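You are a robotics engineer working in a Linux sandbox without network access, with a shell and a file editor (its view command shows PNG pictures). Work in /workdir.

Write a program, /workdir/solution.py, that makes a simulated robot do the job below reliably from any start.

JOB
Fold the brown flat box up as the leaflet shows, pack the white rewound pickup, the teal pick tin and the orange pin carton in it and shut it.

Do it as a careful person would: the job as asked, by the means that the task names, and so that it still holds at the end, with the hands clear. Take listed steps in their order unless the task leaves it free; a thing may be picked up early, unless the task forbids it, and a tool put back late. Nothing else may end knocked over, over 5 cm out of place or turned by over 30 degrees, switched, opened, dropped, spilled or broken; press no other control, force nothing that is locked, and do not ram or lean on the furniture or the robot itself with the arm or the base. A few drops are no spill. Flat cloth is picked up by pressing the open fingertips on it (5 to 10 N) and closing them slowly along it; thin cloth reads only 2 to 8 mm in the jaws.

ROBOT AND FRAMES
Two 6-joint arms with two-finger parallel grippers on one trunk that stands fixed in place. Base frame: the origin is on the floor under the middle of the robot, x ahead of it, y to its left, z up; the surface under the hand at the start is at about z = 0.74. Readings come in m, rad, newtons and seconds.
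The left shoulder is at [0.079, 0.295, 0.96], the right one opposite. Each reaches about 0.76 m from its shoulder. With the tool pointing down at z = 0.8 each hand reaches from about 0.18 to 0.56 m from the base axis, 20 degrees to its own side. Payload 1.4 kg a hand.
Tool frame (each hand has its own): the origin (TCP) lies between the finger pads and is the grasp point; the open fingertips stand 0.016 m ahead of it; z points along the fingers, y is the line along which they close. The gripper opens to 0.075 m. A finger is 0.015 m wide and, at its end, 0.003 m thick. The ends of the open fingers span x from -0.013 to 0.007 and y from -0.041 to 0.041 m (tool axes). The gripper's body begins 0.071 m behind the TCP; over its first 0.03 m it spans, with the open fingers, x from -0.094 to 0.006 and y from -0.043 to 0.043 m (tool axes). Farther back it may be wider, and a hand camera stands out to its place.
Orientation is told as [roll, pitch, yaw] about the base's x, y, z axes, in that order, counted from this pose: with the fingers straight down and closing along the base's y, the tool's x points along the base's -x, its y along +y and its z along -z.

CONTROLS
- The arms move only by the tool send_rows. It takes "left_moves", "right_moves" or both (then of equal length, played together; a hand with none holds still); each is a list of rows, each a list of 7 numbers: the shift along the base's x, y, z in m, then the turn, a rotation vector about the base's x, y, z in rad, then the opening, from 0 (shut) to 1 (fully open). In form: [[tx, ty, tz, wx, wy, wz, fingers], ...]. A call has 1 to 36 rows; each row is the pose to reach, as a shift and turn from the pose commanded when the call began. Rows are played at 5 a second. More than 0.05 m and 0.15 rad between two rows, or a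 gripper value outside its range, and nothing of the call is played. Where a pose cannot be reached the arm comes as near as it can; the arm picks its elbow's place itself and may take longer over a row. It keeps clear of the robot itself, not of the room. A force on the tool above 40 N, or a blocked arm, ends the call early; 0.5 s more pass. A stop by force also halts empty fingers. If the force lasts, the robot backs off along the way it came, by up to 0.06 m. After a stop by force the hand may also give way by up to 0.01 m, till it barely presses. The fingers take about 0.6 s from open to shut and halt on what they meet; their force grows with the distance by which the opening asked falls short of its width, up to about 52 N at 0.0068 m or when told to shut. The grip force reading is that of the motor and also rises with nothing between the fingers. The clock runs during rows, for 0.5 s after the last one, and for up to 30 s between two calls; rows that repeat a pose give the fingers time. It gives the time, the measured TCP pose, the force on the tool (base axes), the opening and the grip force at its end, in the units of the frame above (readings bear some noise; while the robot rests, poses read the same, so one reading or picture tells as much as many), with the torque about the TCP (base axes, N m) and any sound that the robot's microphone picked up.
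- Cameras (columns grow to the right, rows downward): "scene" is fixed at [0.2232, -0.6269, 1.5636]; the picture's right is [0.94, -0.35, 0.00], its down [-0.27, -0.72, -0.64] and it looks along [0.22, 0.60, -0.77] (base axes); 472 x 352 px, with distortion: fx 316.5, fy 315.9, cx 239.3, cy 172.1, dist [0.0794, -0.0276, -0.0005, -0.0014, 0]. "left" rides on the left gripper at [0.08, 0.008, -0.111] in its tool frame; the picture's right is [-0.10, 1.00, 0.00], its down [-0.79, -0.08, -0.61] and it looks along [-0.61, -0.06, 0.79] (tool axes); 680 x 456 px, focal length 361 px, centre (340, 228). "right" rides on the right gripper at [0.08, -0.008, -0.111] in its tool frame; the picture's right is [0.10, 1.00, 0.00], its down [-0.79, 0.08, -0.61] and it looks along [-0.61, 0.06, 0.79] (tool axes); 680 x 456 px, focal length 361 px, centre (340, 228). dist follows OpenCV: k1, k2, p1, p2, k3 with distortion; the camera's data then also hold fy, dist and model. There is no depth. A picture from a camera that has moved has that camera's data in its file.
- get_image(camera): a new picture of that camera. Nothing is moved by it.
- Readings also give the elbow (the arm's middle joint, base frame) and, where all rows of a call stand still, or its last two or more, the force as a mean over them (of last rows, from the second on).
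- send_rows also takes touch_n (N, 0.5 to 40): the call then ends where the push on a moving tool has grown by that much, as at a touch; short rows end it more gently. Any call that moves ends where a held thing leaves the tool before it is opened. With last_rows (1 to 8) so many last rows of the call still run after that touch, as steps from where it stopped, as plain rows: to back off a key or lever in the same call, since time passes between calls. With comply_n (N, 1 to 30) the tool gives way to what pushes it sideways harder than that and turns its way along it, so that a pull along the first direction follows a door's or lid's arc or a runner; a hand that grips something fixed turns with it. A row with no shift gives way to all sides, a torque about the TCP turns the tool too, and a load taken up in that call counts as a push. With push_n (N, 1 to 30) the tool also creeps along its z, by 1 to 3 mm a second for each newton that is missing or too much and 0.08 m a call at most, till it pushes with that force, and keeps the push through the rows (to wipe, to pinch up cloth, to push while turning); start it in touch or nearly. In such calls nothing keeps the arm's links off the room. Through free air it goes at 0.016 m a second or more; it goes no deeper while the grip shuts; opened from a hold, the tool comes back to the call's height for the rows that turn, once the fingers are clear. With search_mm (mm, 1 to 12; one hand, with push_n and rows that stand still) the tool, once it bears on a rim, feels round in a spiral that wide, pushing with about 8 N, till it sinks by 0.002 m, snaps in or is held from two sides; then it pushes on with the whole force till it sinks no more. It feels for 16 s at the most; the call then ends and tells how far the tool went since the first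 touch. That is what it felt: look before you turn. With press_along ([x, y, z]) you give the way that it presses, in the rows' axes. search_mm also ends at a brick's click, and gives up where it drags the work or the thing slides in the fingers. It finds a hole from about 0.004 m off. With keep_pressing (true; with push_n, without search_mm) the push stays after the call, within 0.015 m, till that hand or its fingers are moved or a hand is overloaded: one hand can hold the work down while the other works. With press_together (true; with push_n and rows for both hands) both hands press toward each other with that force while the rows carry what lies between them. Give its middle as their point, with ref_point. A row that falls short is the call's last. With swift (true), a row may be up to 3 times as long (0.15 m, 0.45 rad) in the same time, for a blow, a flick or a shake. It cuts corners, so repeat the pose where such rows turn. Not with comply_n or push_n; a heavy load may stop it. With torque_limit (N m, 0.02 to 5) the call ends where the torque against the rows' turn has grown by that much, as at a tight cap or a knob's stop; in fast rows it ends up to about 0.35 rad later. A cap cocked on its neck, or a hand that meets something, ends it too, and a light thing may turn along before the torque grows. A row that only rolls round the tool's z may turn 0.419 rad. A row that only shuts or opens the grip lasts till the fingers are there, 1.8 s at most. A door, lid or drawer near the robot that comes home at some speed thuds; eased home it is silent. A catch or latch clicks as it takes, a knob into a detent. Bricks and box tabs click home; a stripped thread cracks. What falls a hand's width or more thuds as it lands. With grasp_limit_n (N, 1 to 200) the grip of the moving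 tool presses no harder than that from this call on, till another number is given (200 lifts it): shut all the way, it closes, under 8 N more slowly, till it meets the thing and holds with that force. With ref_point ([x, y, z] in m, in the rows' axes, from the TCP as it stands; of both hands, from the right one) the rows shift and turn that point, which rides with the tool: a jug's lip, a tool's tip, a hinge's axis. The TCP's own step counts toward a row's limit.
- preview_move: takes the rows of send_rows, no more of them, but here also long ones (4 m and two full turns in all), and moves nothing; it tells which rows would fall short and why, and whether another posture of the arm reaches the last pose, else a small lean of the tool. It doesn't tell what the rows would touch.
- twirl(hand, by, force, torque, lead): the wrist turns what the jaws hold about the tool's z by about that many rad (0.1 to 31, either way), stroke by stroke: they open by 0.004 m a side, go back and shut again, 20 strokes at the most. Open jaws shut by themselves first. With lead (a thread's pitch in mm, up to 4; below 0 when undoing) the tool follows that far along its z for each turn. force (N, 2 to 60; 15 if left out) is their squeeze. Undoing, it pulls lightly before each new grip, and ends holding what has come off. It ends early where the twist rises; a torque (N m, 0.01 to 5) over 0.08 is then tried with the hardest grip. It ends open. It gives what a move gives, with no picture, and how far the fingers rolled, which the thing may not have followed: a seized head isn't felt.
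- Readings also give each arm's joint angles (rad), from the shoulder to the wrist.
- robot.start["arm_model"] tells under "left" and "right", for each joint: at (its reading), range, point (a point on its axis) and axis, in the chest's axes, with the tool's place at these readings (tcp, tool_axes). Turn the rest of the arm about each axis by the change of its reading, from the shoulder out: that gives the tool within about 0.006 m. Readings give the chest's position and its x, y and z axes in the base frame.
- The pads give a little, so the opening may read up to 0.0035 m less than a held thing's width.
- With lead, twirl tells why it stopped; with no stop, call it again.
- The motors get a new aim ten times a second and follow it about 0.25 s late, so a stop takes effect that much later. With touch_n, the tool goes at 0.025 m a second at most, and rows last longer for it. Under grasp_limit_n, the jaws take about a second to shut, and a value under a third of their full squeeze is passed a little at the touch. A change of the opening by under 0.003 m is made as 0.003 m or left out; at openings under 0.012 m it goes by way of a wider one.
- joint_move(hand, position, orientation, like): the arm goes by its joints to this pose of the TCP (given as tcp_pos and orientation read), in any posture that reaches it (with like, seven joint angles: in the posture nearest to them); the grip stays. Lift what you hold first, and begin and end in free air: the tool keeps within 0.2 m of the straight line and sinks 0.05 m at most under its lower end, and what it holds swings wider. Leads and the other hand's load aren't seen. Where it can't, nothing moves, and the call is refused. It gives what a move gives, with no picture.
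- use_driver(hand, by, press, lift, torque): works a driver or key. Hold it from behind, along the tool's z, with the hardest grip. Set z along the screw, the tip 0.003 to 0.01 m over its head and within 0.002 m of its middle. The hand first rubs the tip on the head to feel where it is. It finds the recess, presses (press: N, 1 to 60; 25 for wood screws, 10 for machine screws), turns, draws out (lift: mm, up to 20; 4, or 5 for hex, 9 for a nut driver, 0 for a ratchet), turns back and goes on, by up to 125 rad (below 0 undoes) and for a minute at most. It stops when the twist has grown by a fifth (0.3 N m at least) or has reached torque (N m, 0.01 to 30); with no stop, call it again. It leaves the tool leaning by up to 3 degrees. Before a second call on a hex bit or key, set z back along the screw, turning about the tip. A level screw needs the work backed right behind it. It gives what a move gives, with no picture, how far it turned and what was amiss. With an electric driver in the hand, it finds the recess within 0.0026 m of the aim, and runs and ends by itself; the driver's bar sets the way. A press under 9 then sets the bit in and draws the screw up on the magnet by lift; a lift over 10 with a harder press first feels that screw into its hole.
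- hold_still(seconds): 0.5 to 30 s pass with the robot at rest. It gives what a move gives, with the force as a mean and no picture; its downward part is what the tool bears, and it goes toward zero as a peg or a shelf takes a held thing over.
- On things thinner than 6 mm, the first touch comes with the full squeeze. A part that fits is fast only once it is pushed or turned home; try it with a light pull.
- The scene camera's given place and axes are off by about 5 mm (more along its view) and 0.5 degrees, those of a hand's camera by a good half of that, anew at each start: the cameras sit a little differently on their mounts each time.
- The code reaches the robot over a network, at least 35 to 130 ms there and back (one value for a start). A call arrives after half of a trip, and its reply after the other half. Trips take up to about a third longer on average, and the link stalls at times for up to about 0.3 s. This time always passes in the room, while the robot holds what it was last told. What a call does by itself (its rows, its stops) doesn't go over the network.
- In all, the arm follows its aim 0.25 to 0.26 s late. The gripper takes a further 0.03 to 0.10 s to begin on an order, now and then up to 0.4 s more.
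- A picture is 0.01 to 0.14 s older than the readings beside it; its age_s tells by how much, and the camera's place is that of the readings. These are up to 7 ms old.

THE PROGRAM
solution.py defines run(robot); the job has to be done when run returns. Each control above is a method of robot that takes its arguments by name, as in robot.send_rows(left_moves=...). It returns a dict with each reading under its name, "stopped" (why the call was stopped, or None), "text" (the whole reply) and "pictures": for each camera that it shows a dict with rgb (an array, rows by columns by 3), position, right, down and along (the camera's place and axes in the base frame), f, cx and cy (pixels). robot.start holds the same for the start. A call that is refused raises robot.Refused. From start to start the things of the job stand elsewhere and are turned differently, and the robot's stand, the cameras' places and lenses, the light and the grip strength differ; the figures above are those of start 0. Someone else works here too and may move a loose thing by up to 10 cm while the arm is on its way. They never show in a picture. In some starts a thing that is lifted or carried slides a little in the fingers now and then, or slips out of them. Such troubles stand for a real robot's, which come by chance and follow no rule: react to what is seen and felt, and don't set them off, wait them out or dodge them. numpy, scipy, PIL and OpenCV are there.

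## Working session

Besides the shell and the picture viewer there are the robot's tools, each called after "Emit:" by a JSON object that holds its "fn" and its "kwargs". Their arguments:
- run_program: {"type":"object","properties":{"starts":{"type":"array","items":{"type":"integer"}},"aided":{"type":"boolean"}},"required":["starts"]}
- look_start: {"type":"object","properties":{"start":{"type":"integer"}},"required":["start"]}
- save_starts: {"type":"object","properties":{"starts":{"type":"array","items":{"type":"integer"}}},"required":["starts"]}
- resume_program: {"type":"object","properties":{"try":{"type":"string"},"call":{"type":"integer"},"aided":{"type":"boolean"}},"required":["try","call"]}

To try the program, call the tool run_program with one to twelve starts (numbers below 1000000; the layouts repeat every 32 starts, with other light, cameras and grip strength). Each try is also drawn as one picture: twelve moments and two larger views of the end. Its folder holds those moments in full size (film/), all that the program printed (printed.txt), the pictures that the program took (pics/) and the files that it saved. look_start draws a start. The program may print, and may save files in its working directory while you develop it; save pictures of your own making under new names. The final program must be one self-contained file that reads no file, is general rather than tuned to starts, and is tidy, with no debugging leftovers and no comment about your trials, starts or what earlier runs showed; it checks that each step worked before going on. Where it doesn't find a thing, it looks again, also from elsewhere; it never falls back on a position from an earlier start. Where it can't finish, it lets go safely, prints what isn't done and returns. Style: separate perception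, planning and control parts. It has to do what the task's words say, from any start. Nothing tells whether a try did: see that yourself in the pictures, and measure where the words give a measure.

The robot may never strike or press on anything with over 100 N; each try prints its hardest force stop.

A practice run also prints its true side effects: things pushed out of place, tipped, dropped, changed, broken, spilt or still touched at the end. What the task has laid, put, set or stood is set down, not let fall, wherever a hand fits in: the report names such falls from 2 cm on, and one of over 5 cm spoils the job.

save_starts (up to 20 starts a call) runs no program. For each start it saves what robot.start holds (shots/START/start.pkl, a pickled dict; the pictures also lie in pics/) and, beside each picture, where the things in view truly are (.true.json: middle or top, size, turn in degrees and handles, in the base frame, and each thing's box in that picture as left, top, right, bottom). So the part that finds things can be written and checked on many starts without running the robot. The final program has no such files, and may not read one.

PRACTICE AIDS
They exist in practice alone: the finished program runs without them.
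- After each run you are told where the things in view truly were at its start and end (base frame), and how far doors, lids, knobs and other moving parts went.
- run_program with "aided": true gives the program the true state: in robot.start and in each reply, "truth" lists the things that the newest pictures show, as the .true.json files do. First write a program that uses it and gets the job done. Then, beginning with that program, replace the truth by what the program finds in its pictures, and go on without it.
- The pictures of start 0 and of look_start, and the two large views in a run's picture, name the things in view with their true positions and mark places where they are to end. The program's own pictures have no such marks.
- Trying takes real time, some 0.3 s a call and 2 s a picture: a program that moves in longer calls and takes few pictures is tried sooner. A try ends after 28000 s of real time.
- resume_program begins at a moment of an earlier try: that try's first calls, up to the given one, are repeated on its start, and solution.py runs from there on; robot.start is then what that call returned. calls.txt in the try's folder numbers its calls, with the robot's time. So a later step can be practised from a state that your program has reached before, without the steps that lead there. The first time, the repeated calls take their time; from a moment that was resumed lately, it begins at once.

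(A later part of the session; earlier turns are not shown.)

```bash
cd /workdir; ls dev tmp runs | head -150; wc -l dev/*.py
```

```text
dev:
__pycache__
ba.py
base.py
cal1.py
clear.py
col.py
fake.py
flat.py
g1.py
h.py
k1.py
lg.py
m0.py
m1.py
m2.py
mont.py
p0_geo.py
p1_vis.py
p2_ctl.py
p3_job.py
p4_run.py
r1.py
rd.py
stiff.py
synth.py
t_find.py
t_k.py
t_read.py
top.py
trace.py
zoom.py

runs:
002_start1
004_start0
005_start0
006_start0
007_start23
008_start23
009_start23
010_start23
011_start23
012_start23
013_start23
014_start23
015_start23
016_start23
017_start23
018_start23
019_start23
020_start23
021_start23
022_start23
023_start23
024_start23
025_start23
026_start23
027_start23
028_start23
029_start23
030_start23
031_start23
032_start23
033_start23
034_start23
035_start23
036_start23
037_start23
038_start23
039_start23
040_start23
041_start23
042_start23
043_start23
044_start23
045_start23
046_start23
047_start23
048_start23
049_start23
050_start23
051_start23
052_start23
053_start23
054_start23
055_start23
056_start0
056_start1
056_start2
056_start3
056_start4
056_start5
056_start6
056_start7
057_start16
057_start2
057_start23
057_start7
058_start0
058_start1
058_start2
058_start3
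059_start16
059_start2
059_start23
059_start7
060_start23
061_start23
062_start23
063_start23
064_start23
065_start23
066_start23
067_start23
068_start23
069_start23
070_start23
071_start23
072_start23

tmp:
a.png
a.txt
a0.png
a1.png
a2.png
a3.png
am.pkl
am0.py
am1.py
b.txt
b1.py
body.pkl
body.png
body.py
body2.py
body3.py
body4.py
c.txt
c1.py
clr.py
col2.py
d.txt
f.png
f1.py
f1.txt
f2.py
f2.txt
fing.py
    29 dev/ba.py
    65 dev/base.py
    22 dev/cal1.py
    27 dev/clear.py
    14 dev/col.py
    58 dev/fake.py
    66 dev/flat.py
    17 dev/g1.py
    85 dev/h.py
    13 dev/k1.py
     6 dev/lg.py
    21 dev/m0.py
     9 dev/m1.py
    15 dev/m2.py
    11 dev/mont.py
   268 dev/p0_geo.py
   425 dev/p1_vis.py
   276 dev/p2_ctl.py
   561 dev/p3_job.py
   529 dev/p4_run.py
    16 dev/r1.py
    16 dev/rd.py
    29 dev/stiff.py
    12 dev/synth.py
    15 dev/t_find.py
    18 dev/t_k.py
     9 dev/t_read.py
    19 dev/top.py
     9 dev/trace.py
     8 dev/zoom.py
  2668 total
```

```bash
cd /workdir; cat dev/p0_geo.py; cat tmp/sol_full.py; cat solution.py
```

```text
"""Folds a flat mailer box, packs three small things in it and shuts it."""
import re
from functools import lru_cache
from itertools import product

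import cv2
import numpy as np
from scipy.ndimage import distance_transform_edt, map_coordinates
from scipy.optimize import least_squares
from scipy.spatial import cKDTree
from scipy.spatial.transform import Rotation

# ============================================================================
# Geometry: poses, the box, the hand and the arm
# ============================================================================

MM = 0.001
DEG = np.pi / 180
TABLE_Z = 0.74
CARD = 3 * MM
X, Y, Z = np.eye(3)
TOOL_DOWN = np.diag([-1.0, 1.0, -1.0])
HANDS = ("left", "right")


def turn(vector):
    """The matrix of a rotation vector."""
    return cv2.Rodrigues(np.asarray(vector, float).reshape(3, 1))[0]


def turn_vector(matrix):
    return Rotation.from_matrix(matrix).as_rotvec()


def pose(position=(0, 0, 0), rotation=None):
    result = np.eye(4)
    result[:3, 3] = position
    if rotation is not None:
        result[:3, :3] = rotation
    return result


def inverse(frame):
    return pose(-frame[:3, :3].T @ frame[:3, 3], frame[:3, :3].T)


def apply(frame, points):
    return np.asarray(points, float) @ frame[:3, :3].T + frame[:3, 3]


def about(point, vector):
    """The motion that turns by a rotation vector about a point."""
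    rotation = turn(vector)
    return pose(np.asarray(point) - rotation @ point, rotation)


def blend(first, second, share):
    swing = turn_vector(second[:3, :3] @ first[:3, :3].T)
    return pose(first[:3, 3] + share * (second[:3, 3] - first[:3, 3]), turn(share * swing) @ first[:3, :3])


def on_table(x, y, yaw):
    return pose((x, y, TABLE_Z), turn(yaw * Z))


def yaw_of(frame):
    return np.arctan2(frame[1, 0], frame[0, 0])


def wrap(angle, period=2 * np.pi):
    return (angle + period / 2) % period - period / 2


def unit(vector):
    return vector / np.linalg.norm(vector, axis=-1, keepdims=True)


def dot(first, second):
    return np.sum(first * second, -1)


class Panel:
    """One stiff piece of the blank, in the flat blank's frame (mm).

    The frame lies on the table under the middle of the box's floor: x runs to
    the right along the long walls and y toward the lid.
    """

    def __init__(self, parent, hinge, axis, outline, creases):
        self.parent = parent
        self.hinge = np.array([*hinge, 1.5]) * MM
        self.axis = np.array(axis, float)
        self.outline = np.array(outline, float) * MM
        self.creases = creases


def make_panels():
    def both_halves(half):
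        return half + [(-x, y) for x, y in half[::-1]]

    panels = {
        "floor": Panel(None, (0, 0), X, both_halves([(96.5, -56.6), (96.5, 56.6)]), (0, 1, 2, 3)),
        "front": Panel("floor", (0, -56.6), -X, both_halves([(98, -99.7), (98, -56.6)]), (1, 3)),
        "top": Panel("front", (0, -99.7), -X, both_halves([(94, -106.5), (94.3, -99.7)]), (1, 3)),
        "inner": Panel("top", (0, -106.5), -X, both_halves(
            [(36, -147.7), (38, -150.7), (69, -150.7), (71, -147.7), (91, -147.7), (94, -106.5)]), (5,)),
        "back": Panel("floor", (0, 56.6), X, both_halves([(96.5, 56.6), (96.5, 99.8)]), (1, 3)),
        "lid": Panel("back", (0, 99.8), X, both_halves([(92, 99.8), (92, 202.6)]), (0, 1, 2, 3)),
        "flap": Panel("lid", (0, 202.6), X, both_halves([(88, 202.6), (76, 238.2)]), (3,)),
    }
    for name, s in (("right", 1), ("left", -1)):
        def sided(outline, s=s):
            return [(s * x, y) for x, y in outline]

        panels[name + " side"] = Panel("floor", (s * 96.5, 0), -s * Y, sided(
            [(96.5, -53), (139.9, -53), (139.9, 53), (96.5, 53)]), (0, 2, 3))
        panels[name + " front ear"] = Panel(name + " side", (0, -53), -X, sided(
            [(100, -53), (100, -109.1), (128.1, -109.1), (138, -89.4), (138, -53)]), (4,))
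        panels[name + " back ear"] = Panel(name + " side", (0, 53), X, sided(
            [(99.6, 53), (99.6, 104.1), (128.1, 104.1), (138, 84.1), (138, 53)]), (4,))
        panels[name + " wing"] = Panel("lid", (s * 92, 0), -s * Y, sided(
            [(92, 107.9), (100.5, 109.6), (109.7, 116.1), (119.1, 129.2), (127.5, 145.4), (127.5, 183.1),
             (92, 196.8)]), (6,))
    return panels


PANELS = make_panels()
SLOTS = [np.array([(s * 35, -52.5), (s * 72, -52.5), (s * 72, -47.1), (s * 35, -47.1)]) * MM for s in (1, -1)]


def panel_frames(angles):
    """For each panel, the motion from its place in the flat blank to its folded place."""
    frames = {}
    for name, panel in PANELS.items():
        fold = about(panel.hinge, panel.axis * angles.get(name, 0.0))
        frames[name] = frames[panel.parent] @ fold if panel.parent else fold
    return frames


class Item:
    """A thing to pack, as a prism (mm): its outline, and the heights between which it shows its colour."""

    def __init__(self, length, width, rounding, coloured):
        angles = np.arange(0.5, 24) * np.pi / 12
        rim = np.c_[np.cos(angles), np.sin(angles)]
        self.length, self.width, self.rounding = length, width, rounding
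        self.outline = (np.sign(rim) * [length / 2 - rounding, width / 2 - rounding] + rounding * rim) * MM
        self.coloured = np.concatenate([np.c_[self.outline, np.full(24, height * MM)] for height in coloured])

    def surface(self):
        points = block((-self.length / 2, -self.width / 2, 0), (self.length / 2, self.width / 2, 17), 4)
        return points[self.distance(points) < 0.5 * MM]

    def distance(self, points):
        """From its outline, for points in its own frame."""
        beyond = np.abs(points[..., :2]) - (np.array([self.length, self.width]) / 2 - self.rounding) * MM
        return np.linalg.norm(np.maximum(beyond, 0), axis=-1) + np.minimum(beyond.max(-1), 0) - self.rounding * MM


ITEMS = {"pickup": Item(70, 18, 9, (13, 16)), "tin": Item(48, 48, 24, (10, 16)), "carton": Item(50, 34, 0, (0, 17))}


def finger_edges(width=0.0):
    """Points along the long edges of both fingers, in the tool's frame."""
    z = np.arange(16.0, -50.0, -1.0)
    slanted = np.interp(z, [-50, -45, -35, -20, 0, 16], [-98, -75, -52, -36, -17, -4])
    thickness = np.interp(z, [-60, -30, -10, 0, 16], [27, 14, 7, 5, 2.5])
    return np.concatenate([np.c_[x, side * (y * MM + width / 2) / MM, z] * MM for side in (-1, 1)
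                           for x in (slanted, 0 * z + 7) for y in (0 * z, thickness)])


def block(low, high, spacing):
    """Points all over the faces of a block (mm)."""
    axes = [np.linspace(a, b, max(2, int((b - a) / spacing) + 1)) for a, b in zip(low, high)]
    points = np.stack(np.meshgrid(*axes), -1).reshape(-1, 3)
    return points[((points == low) | (points == high)).any(1)] * MM


GRIPPER_BODY = block((-94, -55, -101), (6, 55, -71), 10)
WRIST_AND_CAMERA = np.r_[block((-74, -30, -260), (-14, 30, -101), 12), block((-14, -15, -150), (80, 15, -125), 12),
                         apply(pose((0.08, 0, -0.111), turn(-0.66 * Y)), block((-21, -29, -23), (21, 29, 3), 8))]


def hand_points(width):
    """Points all over a hand, in the tool's frame."""
    half = width / MM / 2 + 27
    return np.r_[finger_edges(width)[::3], block((-98, -half, -71), (7, half, -50), 10), GRIPPER_BODY, WRIST_AND_CAMERA]


def within(outline, points):
    """Which points lie inside a convex outline."""
    hull = cv2.convexHull(np.float32(outline / MM))[:, 0] * MM
    sides, offsets = np.roll(hull, -1, 0) - hull, points[:, None, :2] - hull
    return (sides[:, 0] * offsets[..., 1] - sides[:, 1] * offsets[..., 0] >= 0).all(1)


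def outer_gap(name, frame, points):
    """The least distance of the points over a panel from its outer face."""
    local = apply(inverse(frame), points)
    over = within(PANELS[name].outline, local)
    return -local[over, 2].max() if over.any() else np.inf


class Chain:
    """Forward and inverse kinematics of one arm, as its motors reckon them."""

    JOINTS = [0, 1, 3, 4, 5, 6]
    BEAM_CORNER = (0.157, 0.832)

    def __init__(self, start, hand):
        model = start["arm_model"][hand]
        chest = np.array(start["chest position"])
        self.home = np.array(model["at"])[self.JOINTS]
        self.limits = np.array(model["range"])[self.JOINTS]
        self.points = np.array(model["point"])[self.JOINTS] + chest
        self.axes = unit(np.array(model["axis"])[self.JOINTS])
        self.tool = pose(np.array(model["tcp"]) + chest,
                         Rotation.from_matrix(np.array(model["tool_axes"]).T).as_matrix())

    def links(self, joints):
        """The tool's pose and a point and the direction of each joint's axis."""
        frame, points, axes = np.eye(4), [], []
        for point, axis, change in zip(self.points, self.axes, joints - self.home):
            points.append(apply(frame, point))
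            axes.append(frame[:3, :3] @ axis)
            frame = frame @ about(point, axis * change)
        return frame @ self.tool, np.array(points), np.array(axes)

    def forward(self, joints):
        return self.links(joints)[0]

    def solve(self, goal, joints):
        """The joint angles nearest to the goal, and by how much they miss it."""
        for _ in range(30):
            tool, points, axes = self.links(joints)
            error = np.r_[goal[:3, 3] - tool[:3, 3], 0.2 * turn_vector(goal[:3, :3] @ tool[:3, :3].T)]
            if np.abs(error).max() < 2e-5:
                break
            jacobian = np.vstack([np.cross(axes, tool[:3, 3] - points).T, 0.2 * axes.T])
            step = np.linalg.solve(jacobian.T @ jacobian + 1e-5 * np.eye(6), jacobian.T @ error)
            joints = np.clip(joints + step * min(1.0, 0.4 / np.abs(step).max()), *self.limits.T)
        return joints, np.linalg.norm(error)

    def margin(self, joints):
        return np.minimum(joints - self.limits[:, 0], self.limits[:, 1] - joints).min()

    def slack(self, tools):
        """For many poses of the tool, about how far (m) each is from the end of the reach and from the chest."""
        across, fingers, place = tools[..., :3, 0], tools[..., :3, 2], tools[..., :3, 3]
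        wrist = place - 0.1663 * fingers - 0.044 * across - [*self.points[0, :2], self.points[1, 2]]
        outward = unit(wrist * [1, 1, 0])
        sideways = np.cross(Z, outward)
        link = unit(fingers - dot(fingers, sideways)[..., None] * sideways)
        span = wrist - 0.074 * link - 0.02 * outward
        length = np.linalg.norm(span, axis=-1)
        forearm = np.arctan2(dot(span, outward), span[..., 2]) + 0.24 + np.arccos(
            np.clip((length ** 2 - 0.0061) / (0.5044 * length), -1, 1))
        pitch = wrap(np.arctan2(dot(link, outward), link[..., 2]) - forearm)
        roll = np.arccos(np.clip(dot(across, np.cross(sideways, link)), -1, 1))
        margins = [0.51 - length, 0.15 * (1.5 - np.abs(pitch)), 0.15 * (2.0 - roll)]
        camera, body = place + 0.08 * across - 0.118 * fingers, place - 0.044 * across - 0.078 * fingers
        for point, from_beam, from_shoulder in ((camera, 0.043, 0.1), (body, 0.065, 0.125)):
            beyond = point[..., ::2] - self.BEAM_CORNER
            margins += [np.linalg.norm(np.maximum(beyond, 0), axis=-1) + np.minimum(beyond.max(-1), 0) - from_beam,
                        np.linalg.norm(point[..., :2] - self.points[0, :2], axis=-1) - from_shoulder]
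        return np.min(margins + [camera[..., 0] - 0.13], 0)


import sys; sys.path.insert(0,'/workdir/dev')
from h import *
@main
def run(robot):
    j=devjob(robot); j.begin(); j.ck('s0')
    while j.stages: j.next_stage()
    j.stand_by(*HANDS)
    print('DONE')
import sys; sys.path.insert(0,'/workdir/dev')
from h import *
import p4_run; p4_run.ATTEMPTS=2
@main
def run(robot):
    j=devjob(robot,'059_start23','catch6_0')
    j.angles.update({'left side':92,'right side':92})
    j.lift_front('left'); j.inspect('left','catch',j.doubts('left','catch'))
    if j.lacking('left','catch'): return
    j.stages.pop(0); j.ck('s5')
    while j.stages: j.next_stage()
    j.stand_by(*HANDS)
    print('DONE')
```

```bash
cd /workdir; cat dev/p2_ctl.py
```

```text
from p1_vis import *  # DEV
# ============================================================================
# Control
# ============================================================================

OPENING = 75 * MM
TIP = np.array([1.5, 0, 16]) * MM
LET_GO, OUT_OF_REACH = "left the tool", "out of reach"


class GiveUp(Exception):
    """The job can't go on."""


class Setback(Exception):
    """A step went wrong in a way that may be put right."""


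class Arm:
    """One arm: what it was told, what it reads, and how its true pose differs from that."""

    FLEX = np.array([0.0, 0.0007, 0.0042, 0.017, 0.008, 0.0])
    STIFFNESS = np.array([300.0, 200.0, 200.0, 17.0, 13.3, 11.5])
    FRICTION = np.array([1.0, 1.0, 0.8, 0.07, 0.03, 0.05])

    def __init__(self, start, hand):
        self.hand = hand
        self.chain = Chain(start, hand)
        self.offsets = np.zeros(6)
        self.mount = np.zeros(6)
        self.grip = min(1.0, start[hand + "_width"] / OPENING)
        self.update(start)
        self.told = self.read
        self.aim, self.effort = self.read, np.zeros(3)
        self.adrift = False

    def update(self, reply):
        orientation = Rotation.from_euler("xyz", reply[self.hand + "_orientation"]).as_matrix()
        self.read = pose(reply[self.hand + "_tcp_pos"], orientation @ TOOL_DOWN)
        self.joints = self.chain.solve(self.read, np.array(reply[self.hand + "_joint angles"])[Chain.JOINTS])[0]
        self.width = reply[self.hand + "_width"]
        self.force = np.array(reply[self.hand + "_force"])

    def bend(self, joints, offsets=None):
        """By how much the true joint angles exceed the read ones."""
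        tool, points, axes = self.chain.links(joints)
        centres = np.array([(points[1] + points[2]) / 2, 0.375 * points[2] + 0.625 * points[3],
                            apply(tool, [-0.04, 0, -0.13])])
        weights = np.array([(14, 16, 12), (14, 16, 12), (0, 16, 12), (0, 0, 12), (0, 0, 12), (0, 0, 12)])
        torques = -np.cross(axes, weights @ centres - weights.sum(1)[:, None] * points)[:, 2]
        return (self.offsets if offsets is None else offsets) + self.FLEX * torques

    def true_tool(self, joints, offsets=None):
        return self.chain.forward(joints + self.bend(joints, offsets))

    def true_camera(self, shot, offsets=None, mount=None):
        on_tool = inverse(self.chain.forward(shot.joints)) @ shot.told
        return nudged(self.true_tool(shot.joints, offsets) @ on_tool, self.mount if mount is None else mount)

    @property
    def tool(self):
        """Where the tool truly is."""
        return self.true_tool(self.joints)

    @property
    def way(self):
        """The waypoint that it was last given."""
        return Way(self.aim, self.grip * OPENING, self.effort)

    def rest_here(self, adrift=False):
        self.told, self.aim, self.effort, self.adrift = self.read, self.tool, np.zeros(3), adrift

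    def levers(self, joints):
        """The torque in each joint for a force at the fingertips."""
        tool, points, axes = self.chain.links(joints)
        return np.cross(axes, apply(tool, TIP) - points)

    @property
    def push(self):
        """The force with which the fingertips push, judged by how far the joints trail their aims."""
        torques = (self.chain.solve(self.told, self.joints)[0] - self.joints) * self.STIFFNESS
        return np.linalg.lstsq(self.levers(self.joints) / self.FRICTION[:, None], torques / self.FRICTION, None)[0]

    def order_for(self, goal, effort, joints):
        """The pose to tell so that the tool pushes with an effort at a true pose.

        Also gives the joint angles there, and by how much the arm falls short of it.
        """
        bend = self.bend(joints)
        true, miss = self.chain.solve(goal, joints + bend)
        joints = true - self.bend(true - bend)
        told = joints + self.levers(joints) @ effort / self.STIFFNESS
        return self.chain.forward(told), joints, miss + max(0.0, -self.chain.margin(told)) * 0.2


class Rig:
    """The two arms and the cameras."""

    def __init__(self, robot):
        self.robot = robot
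        self.arms = {hand: Arm(robot.start, hand) for hand in HANDS}
        self.reply = robot.start
        self.heard = []

    def take(self, reply):
        self.reply = reply
        for arm in self.arms.values():
            arm.update(reply)
        self.heard += [line for line in reply["text"].splitlines() if "sound" in line or "click" in line]

    @property
    def clicks(self):
        return "".join(self.heard).count("click")

    def shot_of(self, camera, picture):
        if camera not in self.arms:
            return Shot(picture)
        shot = Shot(picture, camera, self.arms[camera].joints)
        shot.camera = self.arms[camera].true_camera(shot)
        shot.hide_gripper(self.arms[camera].read, self.arms[camera].width)
        return shot

    def look(self, camera):
        return self.shot_of(camera, self.robot.get_image(camera=camera)["pictures"][camera])

    def wait(self, seconds=0.5):
        self.take(self.robot.hold_still(seconds=seconds))

    def move(self, step=0.03, swing=0.12, rest=0, grip=None, retries=3, strict=True, **paths):
        """Takes the hands through lists of waypoints, in step with each other, with a limit on the grip (N).

        Card that slides out of the jaws stops a call too; the move then goes on, up to so many retries.
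        Any other stop, or a pose out of reach, is a setback if the move is strict.
        """
        now = {hand: self.arms[hand].way for hand in paths}
        pushing = {hand: [arm.way] for hand, arm in self.arms.items() if arm.effort.any()}
        rows = {hand: [] for hand in paths}
        for index in range(max(map(len, paths.values()))):
            goals = {hand: path[index].after(now[hand]) if index < len(path) else now[hand]
                     for hand, path in paths.items()}
            count = max(now[hand].rows_to(goals[hand], step, swing) for hand in paths)
            for hand in paths:
                rows[hand] += [now[hand].toward(goals[hand], k / count) for k in range(1, count + 1)]
            now = goals
        rows = {hand: ways + ways[-1:] * rest for hand, ways in rows.items()}
        orders = {hand: self.orders(hand, ways, strict) for hand, ways in rows.items()}
        for first in range(0, len(next(iter(orders.values()))), 36):
            stopped, row = self.send({hand: order[first:first + 36] for hand, order in orders.items()}, grip)
            if stopped and LET_GO in stopped and retries:
                print("   resumed", first + row)  # DEV
                left_over = {hand: ways[first + row:] for hand, ways in rows.items()}
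                return self.move(step, swing, 0, grip, retries - 1, strict, **{**pushing, **left_over})
            if stopped and strict:
                raise Setback(stopped)
            if stopped:
                return

    def orders(self, hand, ways, strict):
        arm, joints, result = self.arms[hand], self.arms[hand].joints, []
        for way in ways:
            order, joints, miss = arm.order_for(way.pose, way.effort, joints)
            if miss > 0.004 and strict:
                raise Setback(f"the {hand} hand is {OUT_OF_REACH} at {np.round(way.pose[:3, 3], 3)}")
            result.append((order, way))
        return result

    def send(self, orders, grip):
        """Plays rows. Gives why they were cut short, or None, and the last row that was begun."""
        arguments = {"grasp_limit_n": grip} if grip else {}
        for hand, order in orders.items():
            told = self.arms[hand].told
            arguments[hand + "_moves"] = [[*map(float, goal[:3, 3] - told[:3, 3]),
                                           *map(float, turn_vector(goal[:3, :3] @ told[:3, :3].T)),
                                           float(np.clip(way.width / OPENING, 0, 1))] for goal, way in order]
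        self.take(self.robot.send_rows(**arguments))
        short = [line for line in self.reply["text"].splitlines() if OUT_OF_REACH in line]
        stopped = self.reply["stopped"] or "".join(short) or None
        named = re.search(r"row (\d+)", stopped or "")
        for hand, order in orders.items():
            arm = self.arms[hand]
            row = min(int(named[1]), len(order)) - 1 if named else len(order) - 1
            arm.told, way = order[row]
            arm.aim, arm.grip, arm.effort = way.pose, way.width / OPENING, way.effort
        for hand in HANDS if self.reply["stopped"] else orders if short else ():
            self.arms[hand].rest_here(adrift=not self.reply["stopped"])
        return stopped, row

    def settle(self):
        """Gives each arm whose commanded pose is no longer known a new one: the pose that it has."""
        for hand, arm in self.arms.items():
            if arm.adrift:
                self.take(self.robot.joint_move(hand=hand, position=list(self.reply[hand + "_tcp_pos"]),
                                                orientation=list(self.reply[hand + "_orientation"]),
                                                like=list(self.reply[hand + "_joint angles"])))
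                arm.rest_here()


class Way:
    """A waypoint: the tool's true pose, its opening and the force that it pushes with. None keeps a value."""

    def __init__(self, pose=None, width=None, effort=(0.0, 0.0, 0.0)):
        self.pose, self.width, self.effort = pose, width, np.array(effort, float)

    def after(self, last):
        return Way(last.pose if self.pose is None else self.pose, last.width if self.width is None else self.width,
                   self.effort)

    def toward(self, goal, share):
        return Way(blend(self.pose, goal.pose, share), self.width + share * (goal.width - self.width),
                   self.effort + share * (goal.effort - self.effort))

    def strained(self):
        """About the pose that the soft arm has to be told for this."""
        wrist = apply(self.pose, (-0.044, 0, -0.2))
        swing = np.cross(apply(self.pose, TIP) - wrist, self.effort) / 14
        return pose(self.effort * [1.2, 1.2, 0.6] * MM) @ about(wrist, swing) @ self.pose

    def rows_to(self, goal, step, swing):
        force = np.linalg.norm(goal.effort - self.effort)
        shift = np.linalg.norm(goal.pose[:3, 3] - self.pose[:3, 3])
        angle = np.linalg.norm(turn_vector(goal.pose[:3, :3] @ self.pose[:3, :3].T))
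        return int(np.ceil(max(1, shift / step + force / 15, force / 4, angle / swing + force / 8,
                               abs(goal.width - self.width) / (0.35 * OPENING)) - 1e-3))


def hand_pose(tip, yaw=0.0, lean=(0.0, 0.0), finger=0.0):
    """The tool's pose with a fingertip at a point.

    The hand is turned by yaw, and then its top leans over by the vector lean (rad) about that fingertip.
    finger is the tip's place along the closing line.
    """
    rotation = turn(np.cross(Z, [*lean, 0.0])) @ turn(yaw * Z) @ TOOL_DOWN
    return pose(np.asarray(tip) - rotation @ (TIP + finger * Y), rotation)


def calibrate(rig, fits):
    """Fits both arms' joint offsets and camera mounts to views of the blank and of the open fingers.

    Gives the blank's pose and how badly the worst view agrees.
    """
    mounts = []
    for hand, arm in rig.arms.items():
        shots = [fit.shot for fit in fits if fit.shot.hand == hand]
        mounts.append(MountFit(shots, inverse(arm.chain.forward(shots[0].joints)) @ shots[0].told, OPENING))
    print("mounts", [round(float(m.share), 2) for m in mounts])  # DEV
    guess = fits[0].box
    start = np.array([*guess[:2, 3], yaw_of(guess)])
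    spread = np.r_[[0.015, 0.015, 0.03, 0.06, 0.06, 0.06], MountFit.SPREAD]
    slack = np.diag(np.r_[[0.003] * 3, [0.0007] * 3] ** 2)
    weights = [np.linalg.cholesky(np.linalg.inv(np.linalg.inv(fit.information) + slack)).T for fit in fits]

    def split(x):
        return dict(zip(HANDS, x[:24].reshape(2, 12) * spread)), on_table(*(start + 0.02 * x[24:]))

    def residuals(x):
        errors, box = split(x)
        result = [np.r_[error[:6] / spread[:6], 0.7 * mount.weight @ (error[6:] - mount.change)]
                  for error, mount in zip(errors.values(), mounts)]
        for fit, weight in zip(fits, weights):
            error = errors[fit.shot.hand]
            seen = rig.arms[fit.shot.hand].true_camera(fit.shot, error[:6], error[6:]) @ fit.view
            gap = inverse(box) @ seen
            result.append(weight @ np.r_[turn_vector(gap[:3, :3]), gap[:3, 3]])
        return np.concatenate(result)

    first = np.concatenate([np.r_[np.zeros(6), mount.change] / spread for mount in mounts] + [np.zeros(3)])
    solution = least_squares(residuals, first, loss="soft_l1", f_scale=2.0, max_nfev=20)
    errors, box = split(solution.x)
    for hand, error in errors.items():
        arm = rig.arms[hand]
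        arm.offsets, arm.mount = error[:6], error[6:]
        arm.aim = arm.true_tool(arm.chain.solve(arm.told, arm.joints)[0])
    print("misfits", np.abs(solution.fun[24:]).reshape(-1, 6).max(1))  # DEV
    return box, np.abs(solution.fun[24:]).max()
```

```bash
cd /workdir; sed -n 1,300p dev/p3_job.py
```

```text
from p2_ctl import *  # DEV
# ============================================================================
# Planning: hand paths in the box's frame, in mm, degrees and newtons
# ============================================================================

SIDE_OF = {"left": -1, "right": 1}
OTHER = {"left": "right", "right": "left"}
SHUT_FINGERS = finger_edges()
UPRIGHT = 91.0


def cos_sin(degrees):
    return np.cos(degrees * DEG), np.sin(degrees * DEG)


def parked(hand):
    side = SIDE_OF[hand]
    return Way(hand_pose((0.29, -side * 0.32, 0.94), side * 0.3), 0.0)


def within_reach(chain, view, resort):
    """The pose nearest to a view, on the way to a comfortable one, that the arm reaches."""
    poses = [blend(view, resort, share) for share in np.arange(0, 1.01, 0.05)]
    return poses[int(np.argmax(chain.slack(np.array(poses)) > 0.015))]


def survey_views(chain, hand, centre):
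    """Views of the blank and of the table round it, in postures that differ in every joint."""
    out = -SIDE_OF[hand]
    x, y = np.clip(centre[0], 0.35, 0.47), centre[1]
    views = [hand_pose((x - 0.07, y + out * 0.03, 0.92)),
             hand_pose((x - 0.06, y + out * 0.03, 0.87), -out * 0.3, (-0.35, 0)),
             hand_pose((x - 0.04, y - out * 0.04, 0.87), out * 0.7, (0, out * 0.3)),
             hand_pose((x - 0.03, y + out * 0.10, 0.89), -out * 0.9, (0, out * 0.15)),
             hand_pose((x + 0.03, y + out * 0.08, 0.89), -out * 1.5),
             hand_pose((x - 0.10, y + out * 0.19, 0.92), -out * 0.1, (0.3, 0))]
    return [Way(within_reach(chain, view, hand_pose((0.33, out * 0.2, 0.9))), OPENING) for view in views]


def box_view(chain, hand, box, spot):
    """A view across the box from the hand's own side, with the fingertips at a spot (mm)."""
    out = -SIDE_OF[hand]
    tip = apply(box, np.array(spot) * MM * (-out * np.sign(-box[1, 0]), 1, 1))
    view = hand_pose(tip, wrap(yaw_of(box) + np.pi / 2, np.pi) - out * np.pi / 2)
    return Way(within_reach(chain, view, hand_pose((0.34, out * 0.15, tip[2]), -out * 1.0)), 0.0)


def table_view(chain, hand, point):
    """A view of the table round a point."""
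    outward = unit((point - chain.points[0]) * (1, 1, 0))
    view = hand_pose((*(point - 0.03 * outward)[:2], TABLE_Z + 0.18), np.arctan2(outward[1], outward[0]))
    resort = hand_pose((*(chain.points[0] + 0.33 * outward)[:2], TABLE_Z + 0.18), yaw_of(view) + np.pi, -0.2 * outward[:2])
    return Way(within_reach(chain, view, resort), 0.0)


class Site:
    """The box's place, with an extra lean of the hand toward its shoulder for a longer reach."""

    def __init__(self, box, ease=(0.0, 0.0)):
        self.box, self.ease = box, np.array(ease, float)

    def way(self, tip, heading=0.0, lean=(0.0, 0.0), effort=(0.0, 0.0, 0.0), width=0.0, finger=0.0, tilt=0.0):
        """A waypoint for a fingertip. At heading 0 the fingers' slanted edges face the lid.

        After its lean, the hand's top is tilted toward the box's front.
        """
        tip = np.array(tip) * MM
        hand = about(tip, tilt * DEG * X) @ hand_pose(tip, (heading + 90) * DEG, (self.ease + lean) * DEG, finger * MM)
        return Way(self.box @ hand, width * MM, self.box[:3, :3] @ np.array(effort, float))

    def lifted(self, height):
        return Site(pose(height * MM * Z) @ self.box, self.ease)

    def tip_of(self, arm, finger=0.0):
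        return apply(inverse(self.box) @ arm.tool, TIP + finger * MM * Y) / MM

    def against(self, name, angles, spot, heading=0.0, lean=(0.0, 0.0), push=0.0, gap=0.0):
        """The shut fingers on a panel's outer face, with their tips over a spot of the flat blank."""
        frame = panel_frames({key: angle * DEG for key, angle in angles.items()})[name]
        tip, inward = apply(frame, np.array([*spot, 0.0]) * MM) / MM, frame[:3, 2]
        fingers = apply(self.way(tip, heading, lean).pose, SHUT_FINGERS)
        shift = min(outer_gap(name, self.box @ frame, fingers) / MM, 0.0) - gap
        return self.way(tip + shift * inward, heading, lean, push * inward)


def raised(way, height):
    return Way(pose(height * MM * Z) @ way.pose, way.width, way.effort)


def steps(first, last, size):
    return np.linspace(first, last, int(round(abs(last - first) / size)) + 1)


class Hold:
    """The other hand's shut fingers, which press the box on the mat and lean away from the working hand."""

    SPOTS = {  # step: spot, force, heading, lean outward and forward
        "side": ((50, 0, 2), 17, 0, (20, 0)),
        "front ear": ((55, 140, 2), 12, 0, (20, -10)),
        "back ear": ((55, -10, 2), 12, 0, (20, 0)),
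        "catch": ((30, 2, 2), 17, 30, (28, 0)),
        "roll": ((40, 16, 2), 16, 32, (25, 0)),
        "wing": ((50, 150, 2), 17, 0, (20, -22)),
        "shut": ((89, -54, 46), 16, -45, (33, -12)),
    }

    def __init__(self, site, hand, step):
        (x, y, self.level), self.force, heading, lean = self.SPOTS[step]
        side = SIDE_OF[hand]
        self.site, self.hand, self.spot = site, hand, np.array([side * x, y])
        self.heading, self.lean = side * heading, (side * lean[0], lean[1])

    def over(self, height, shift=(0.0, 0.0)):
        return self.site.way((*(self.spot + shift), height), self.heading, self.lean)

    def down(self, counter=(0.0, 0.0)):
        return self.site.way((*self.spot, self.level), self.heading, self.lean, (*counter, -self.force))


class Flap:
    """A side or a wing that lies flat, to be folded up and over by one hand's shut fingers."""

    KINDS = {  # hinge, depth, the crease's moment, the angle at which the catch ends, the peak, the usual lean
        "side": ((96.5, 0), 43.4, 180, 42, 160, 0),
        "wing": ((92, 166), 35.5, 220, 54, 166, -22),
    }
    PRESS = 13.0

    def __init__(self, site, hand, kind):
        hinge, self.depth, self.moment, self.catch, self.peak, lean = self.KINDS[kind]
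        self.site, self.lean = site, np.array([0, lean])
        self.hinge, self.inward = np.array([SIDE_OF[hand] * hinge[0], hinge[1], 1.5]), -SIDE_OF[hand] * X

    def way(self, ahead, up, lean=0.0, effort=(0.0, 0.0)):
        return self.site.way(self.hinge + ahead * self.inward + up * Z, 0.0, self.lean - lean * self.inward[:2],
                             effort[0] * self.inward + effort[1] * Z)

    def tip(self, arm):
        return self.site.tip_of(arm)

    def place_of(self, arm):
        offset = self.tip(arm) - self.hinge
        return offset @ self.inward, offset[2]

    def gap(self, arm):
        """How far the fingertips are short of where they would be if they pressed on the flat panel's edge."""
        return 3.5 - self.depth - self.place_of(arm)[0]

    def sliding(self, gap, up, press=0.0, down=0.0):
        """The upright fingers beside the flat panel's edge."""
        return self.way(3.5 - self.depth - gap, up, 0, (press, -down))

    def caught(self, start, angle):
        """The free edge sticks to the fingertips by friction and goes with them along its arc."""
        c, s = cos_sin(angle)
        lift, press = self.moment / self.depth * min(1.0, angle / 20), self.PRESS - 1
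        return self.way(start[0] + self.depth * (1 - c), start[1] + self.depth * s, 0,
                        (press * c + lift * s, lift * c - press * s))

    def on_edge(self, angle, press, share=1.0, lean=28.0, above_tip=8.0):
        """The free edge rests on the leaning fingers' face, pressed toward the hinge so that it doesn't slip."""
        (c, s), (lean_c, lean_s) = cos_sin(angle), cos_sin(lean)
        half, lift = 2.5 + 0.16 * above_tip, share * self.moment / self.depth
        return self.way(-self.depth * c - 1.5 * s + above_tip * lean_s - half * lean_c,
                        self.depth * s - 1.5 * c - above_tip * lean_c - half * lean_s,
                        lean, (lift * s + press * c, lift * c - press * s))

    def on_face(self, angle, push=0.0):
        """The fingertips push on the outer face."""
        c, s = cos_sin(angle)
        lean, radius = np.interp(angle, [80, 110], [28, 10]), self.depth - 9
        stand_off = 1.5 + 2.5 * abs(cos_sin(angle + lean - 90)[0])
        return self.way(-radius * c - stand_off * s, radius * s - stand_off * c, lean, (push * s, push * c))

    def hook_and_turn(self):
        """Gets under the edge that stays raised after the catch, and takes it far past upright."""
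        push = 0.65 * self.moment / (self.depth - 9)
        return ([self.sliding(11, 0.6 * self.depth), self.way(-self.depth - 10, 4, 28), self.on_edge(16, 0, 0)]
                + [self.on_edge(angle, np.interp(angle, [20, 65], [6, 0])) for angle in steps(20, 75, 7)]
                + [self.on_face(angle, push) for angle in steps(80, 130, 12)]
                + [self.on_face(angle, np.interp(angle, [130, self.peak], [4, 14])) for angle in steps(135, self.peak, 6)])

    def let_back(self):
        return [self.on_face(angle) for angle in steps(self.peak - 10, 70, 20)] + [self.way(-25, 75, 20)]


def ear_way(site, hand, stroke, angle, push=0.0):
    """The shut fingers low on a standing ear, leaning away from it so that they don't tilt the side.

    The wrist can't follow a front ear in one go, so that takes a first and a second stroke.
    """
    side, end = SIDE_OF[hand], stroke.split()[0]
    if end == "back":
        heading, lean = 0.0, (side * np.interp(angle, [60, 120], [24, -4]), 0.0)
    else:
        c, s = cos_sin(max(angle, 0))
        heading = -side * np.clip(angle, 0, 40) if stroke == "front first" else side * min(180 - angle, 130)
        slope = 20 if stroke == "front first" else np.interp(angle, [2, 20, 50, 90], [35, 30, 18, 14])
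        lean = (side * slope * c, -slope * s)
    return site.against(f"{hand} {end} ear", {f"{hand} side": 88, f"{hand} {end} ear": angle},
                        (side * 108, 91 if end == "back" else -92), heading, lean, push)


class Front:
    """The front wall with its top and the inner wall, which are raised together and then rolled in."""

    HINGE, MOMENT, RADIUS = -56.6, 330.0, 75.0
    PRESS, JAWS = 7.0, 72.0

    def __init__(self, site, hand):
        self.site, self.side = site, SIDE_OF[hand]
        self.inward = -self.side * X

    def by_edge(self, angle, gap, up, effort):
        """The pad of the outer finger faces the inner wall's side edge, so much above it.

        The hand is nearly upright for the first bite; after that it is canted so that the other finger stays off the card.
        """
        (c, s), cant = cos_sin(angle), np.interp(angle, [2, 12], [6, 17]) - min(up, 0)
        tip = (self.side * (91.7 + gap - 0.33 * effort[0]), self.HINGE - 6 - self.RADIUS * c + up * s, self.RADIUS * s + up * c)
        return self.site.way(tip, -self.side * (3 + cant * s), (self.side * cant * c, 0),
                             np.array(effort) * (-self.side, 1, 1), self.JAWS, -self.side * self.JAWS / 2)

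    def tip(self, arm):
        return self.site.tip_of(arm, -self.side * self.JAWS / 2)

    def gap(self, arm):
        """How far that pad is short of where it would be if it pressed on the edge."""
        return self.side * self.tip(arm)[0] - 87.0

    def sliding(self, gap, up, press=0.0, down=0.0):
        return raised(self.by_edge(0, gap, 0, (press, 0, -down)), up)

    def caught(self, angle, up, press=PRESS, away=0.0):
        """The edge sticks to the pad and goes with it along its arc."""
        c, s = cos_sin(angle)
        lift = 0.8 * self.MOMENT / self.RADIUS * min(1.0, angle / 14) * (press > 0)
        return self.by_edge(angle, away, up, (press, lift * s, lift * c))

    def behind(self, y, z, effort=(0.0, 0.0), width=0.0):
        """The jaws across the wall, with the tip of the finger that is nearer to the lid at a point."""
        return self.site.way((self.side * 36, y, z), self.side * 90, (self.side * 20, 0), (0, *effort), width,
                             -self.side * width / 2)

    def pushed_up(self, angle, push=0.0):
        c, s = cos_sin(angle)
        return self.behind(self.HINGE - 91 * c - 1.5 * s - 4.7, 91 * s - 1.5 * c - 12, (push * s, push * c))

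    def rolled(self, roll, push, slack=None):
        """A fingertip on the inner wall's face. With slack, the other finger is that far from the front wall."""
        top = min(max(roll / 2, roll - 12), 90)
        frame = panel_frames({"front": 91 * DEG, "top": top * DEG, "inner": (roll - top) * DEG})["inner"]
        _, y, z = apply(frame, np.array([0, -139.5, 0]) * MM) / MM
        y -= 2.5 * np.clip((100 - roll) / 20, 0, 1)
        effort = push * frame[1:3, 2] * (np.clip((90 - roll) / 30, 0, 1), 1)
        return self.behind(y, z, effort, 0.0 if slack is None else max(0.0, y + 58.1 + slack))

    def astride(self, z, width, down_force=0.0):
        return self.behind(-53.2 + width / 2, z, (0, -down_force), width)


def clamp_way(site, hand, height, width, down_force=0.0):
    """The jaws across the finished front wall, near the hand's own end of it."""
    side = SIDE_OF[hand]
    return site.way((side * 62, -53.2, height), side * 90, (side * 28, 0), (0, 0, -down_force), width)


def carrying_way(site, hand, height, width):
    """The jaws across the standing side that is at the hand's own end of the box."""
    return site.way((SIDE_OF[hand] * 96.5, 8, height), width=width)


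def ready_way(box, hand):
    """Beside the box and well above it, from where the hand can go to any step."""
    return Site(box).way((SIDE_OF[hand] * 190, -20, 125), 0, (SIDE_OF[hand] * 15, -8))


def folded(name, point, **angles):
    """Where a point of the flat blank goes when the given folds are made."""
    return apply(panel_frames({key: angle * DEG for key, angle in angles.items()})[name], np.array(point) * MM) / MM


def backed_off(way, distance):
    return Way(way.pose @ pose(-distance * MM * Z), way.width, way.effort)


class Lid:
    """The back wall with the lid and its flap."""

    def __init__(self, site, hand):
        self.site, self.side = site, SIDE_OF[hand]

    def by_wing(self, angle, width, lift=0.0, out=0.0):
        """The jaws across a standing wing, which pivots in them while it is carried round the back wall's foot."""
        c, s = cos_sin(angle)
        return backed_off(self.site.way(folded("lid", (self.side * 88, 165, 17), back=angle), 0, (-self.side * 8, 0),
                                        (0, -lift * s, lift * c), width, tilt=20 + 0.4 * angle), out)

    def by_flap(self, back, lid, flap, width, out=0.0):
        """The jaws on the flap's faces, coming in aslant from the hand's side."""
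```

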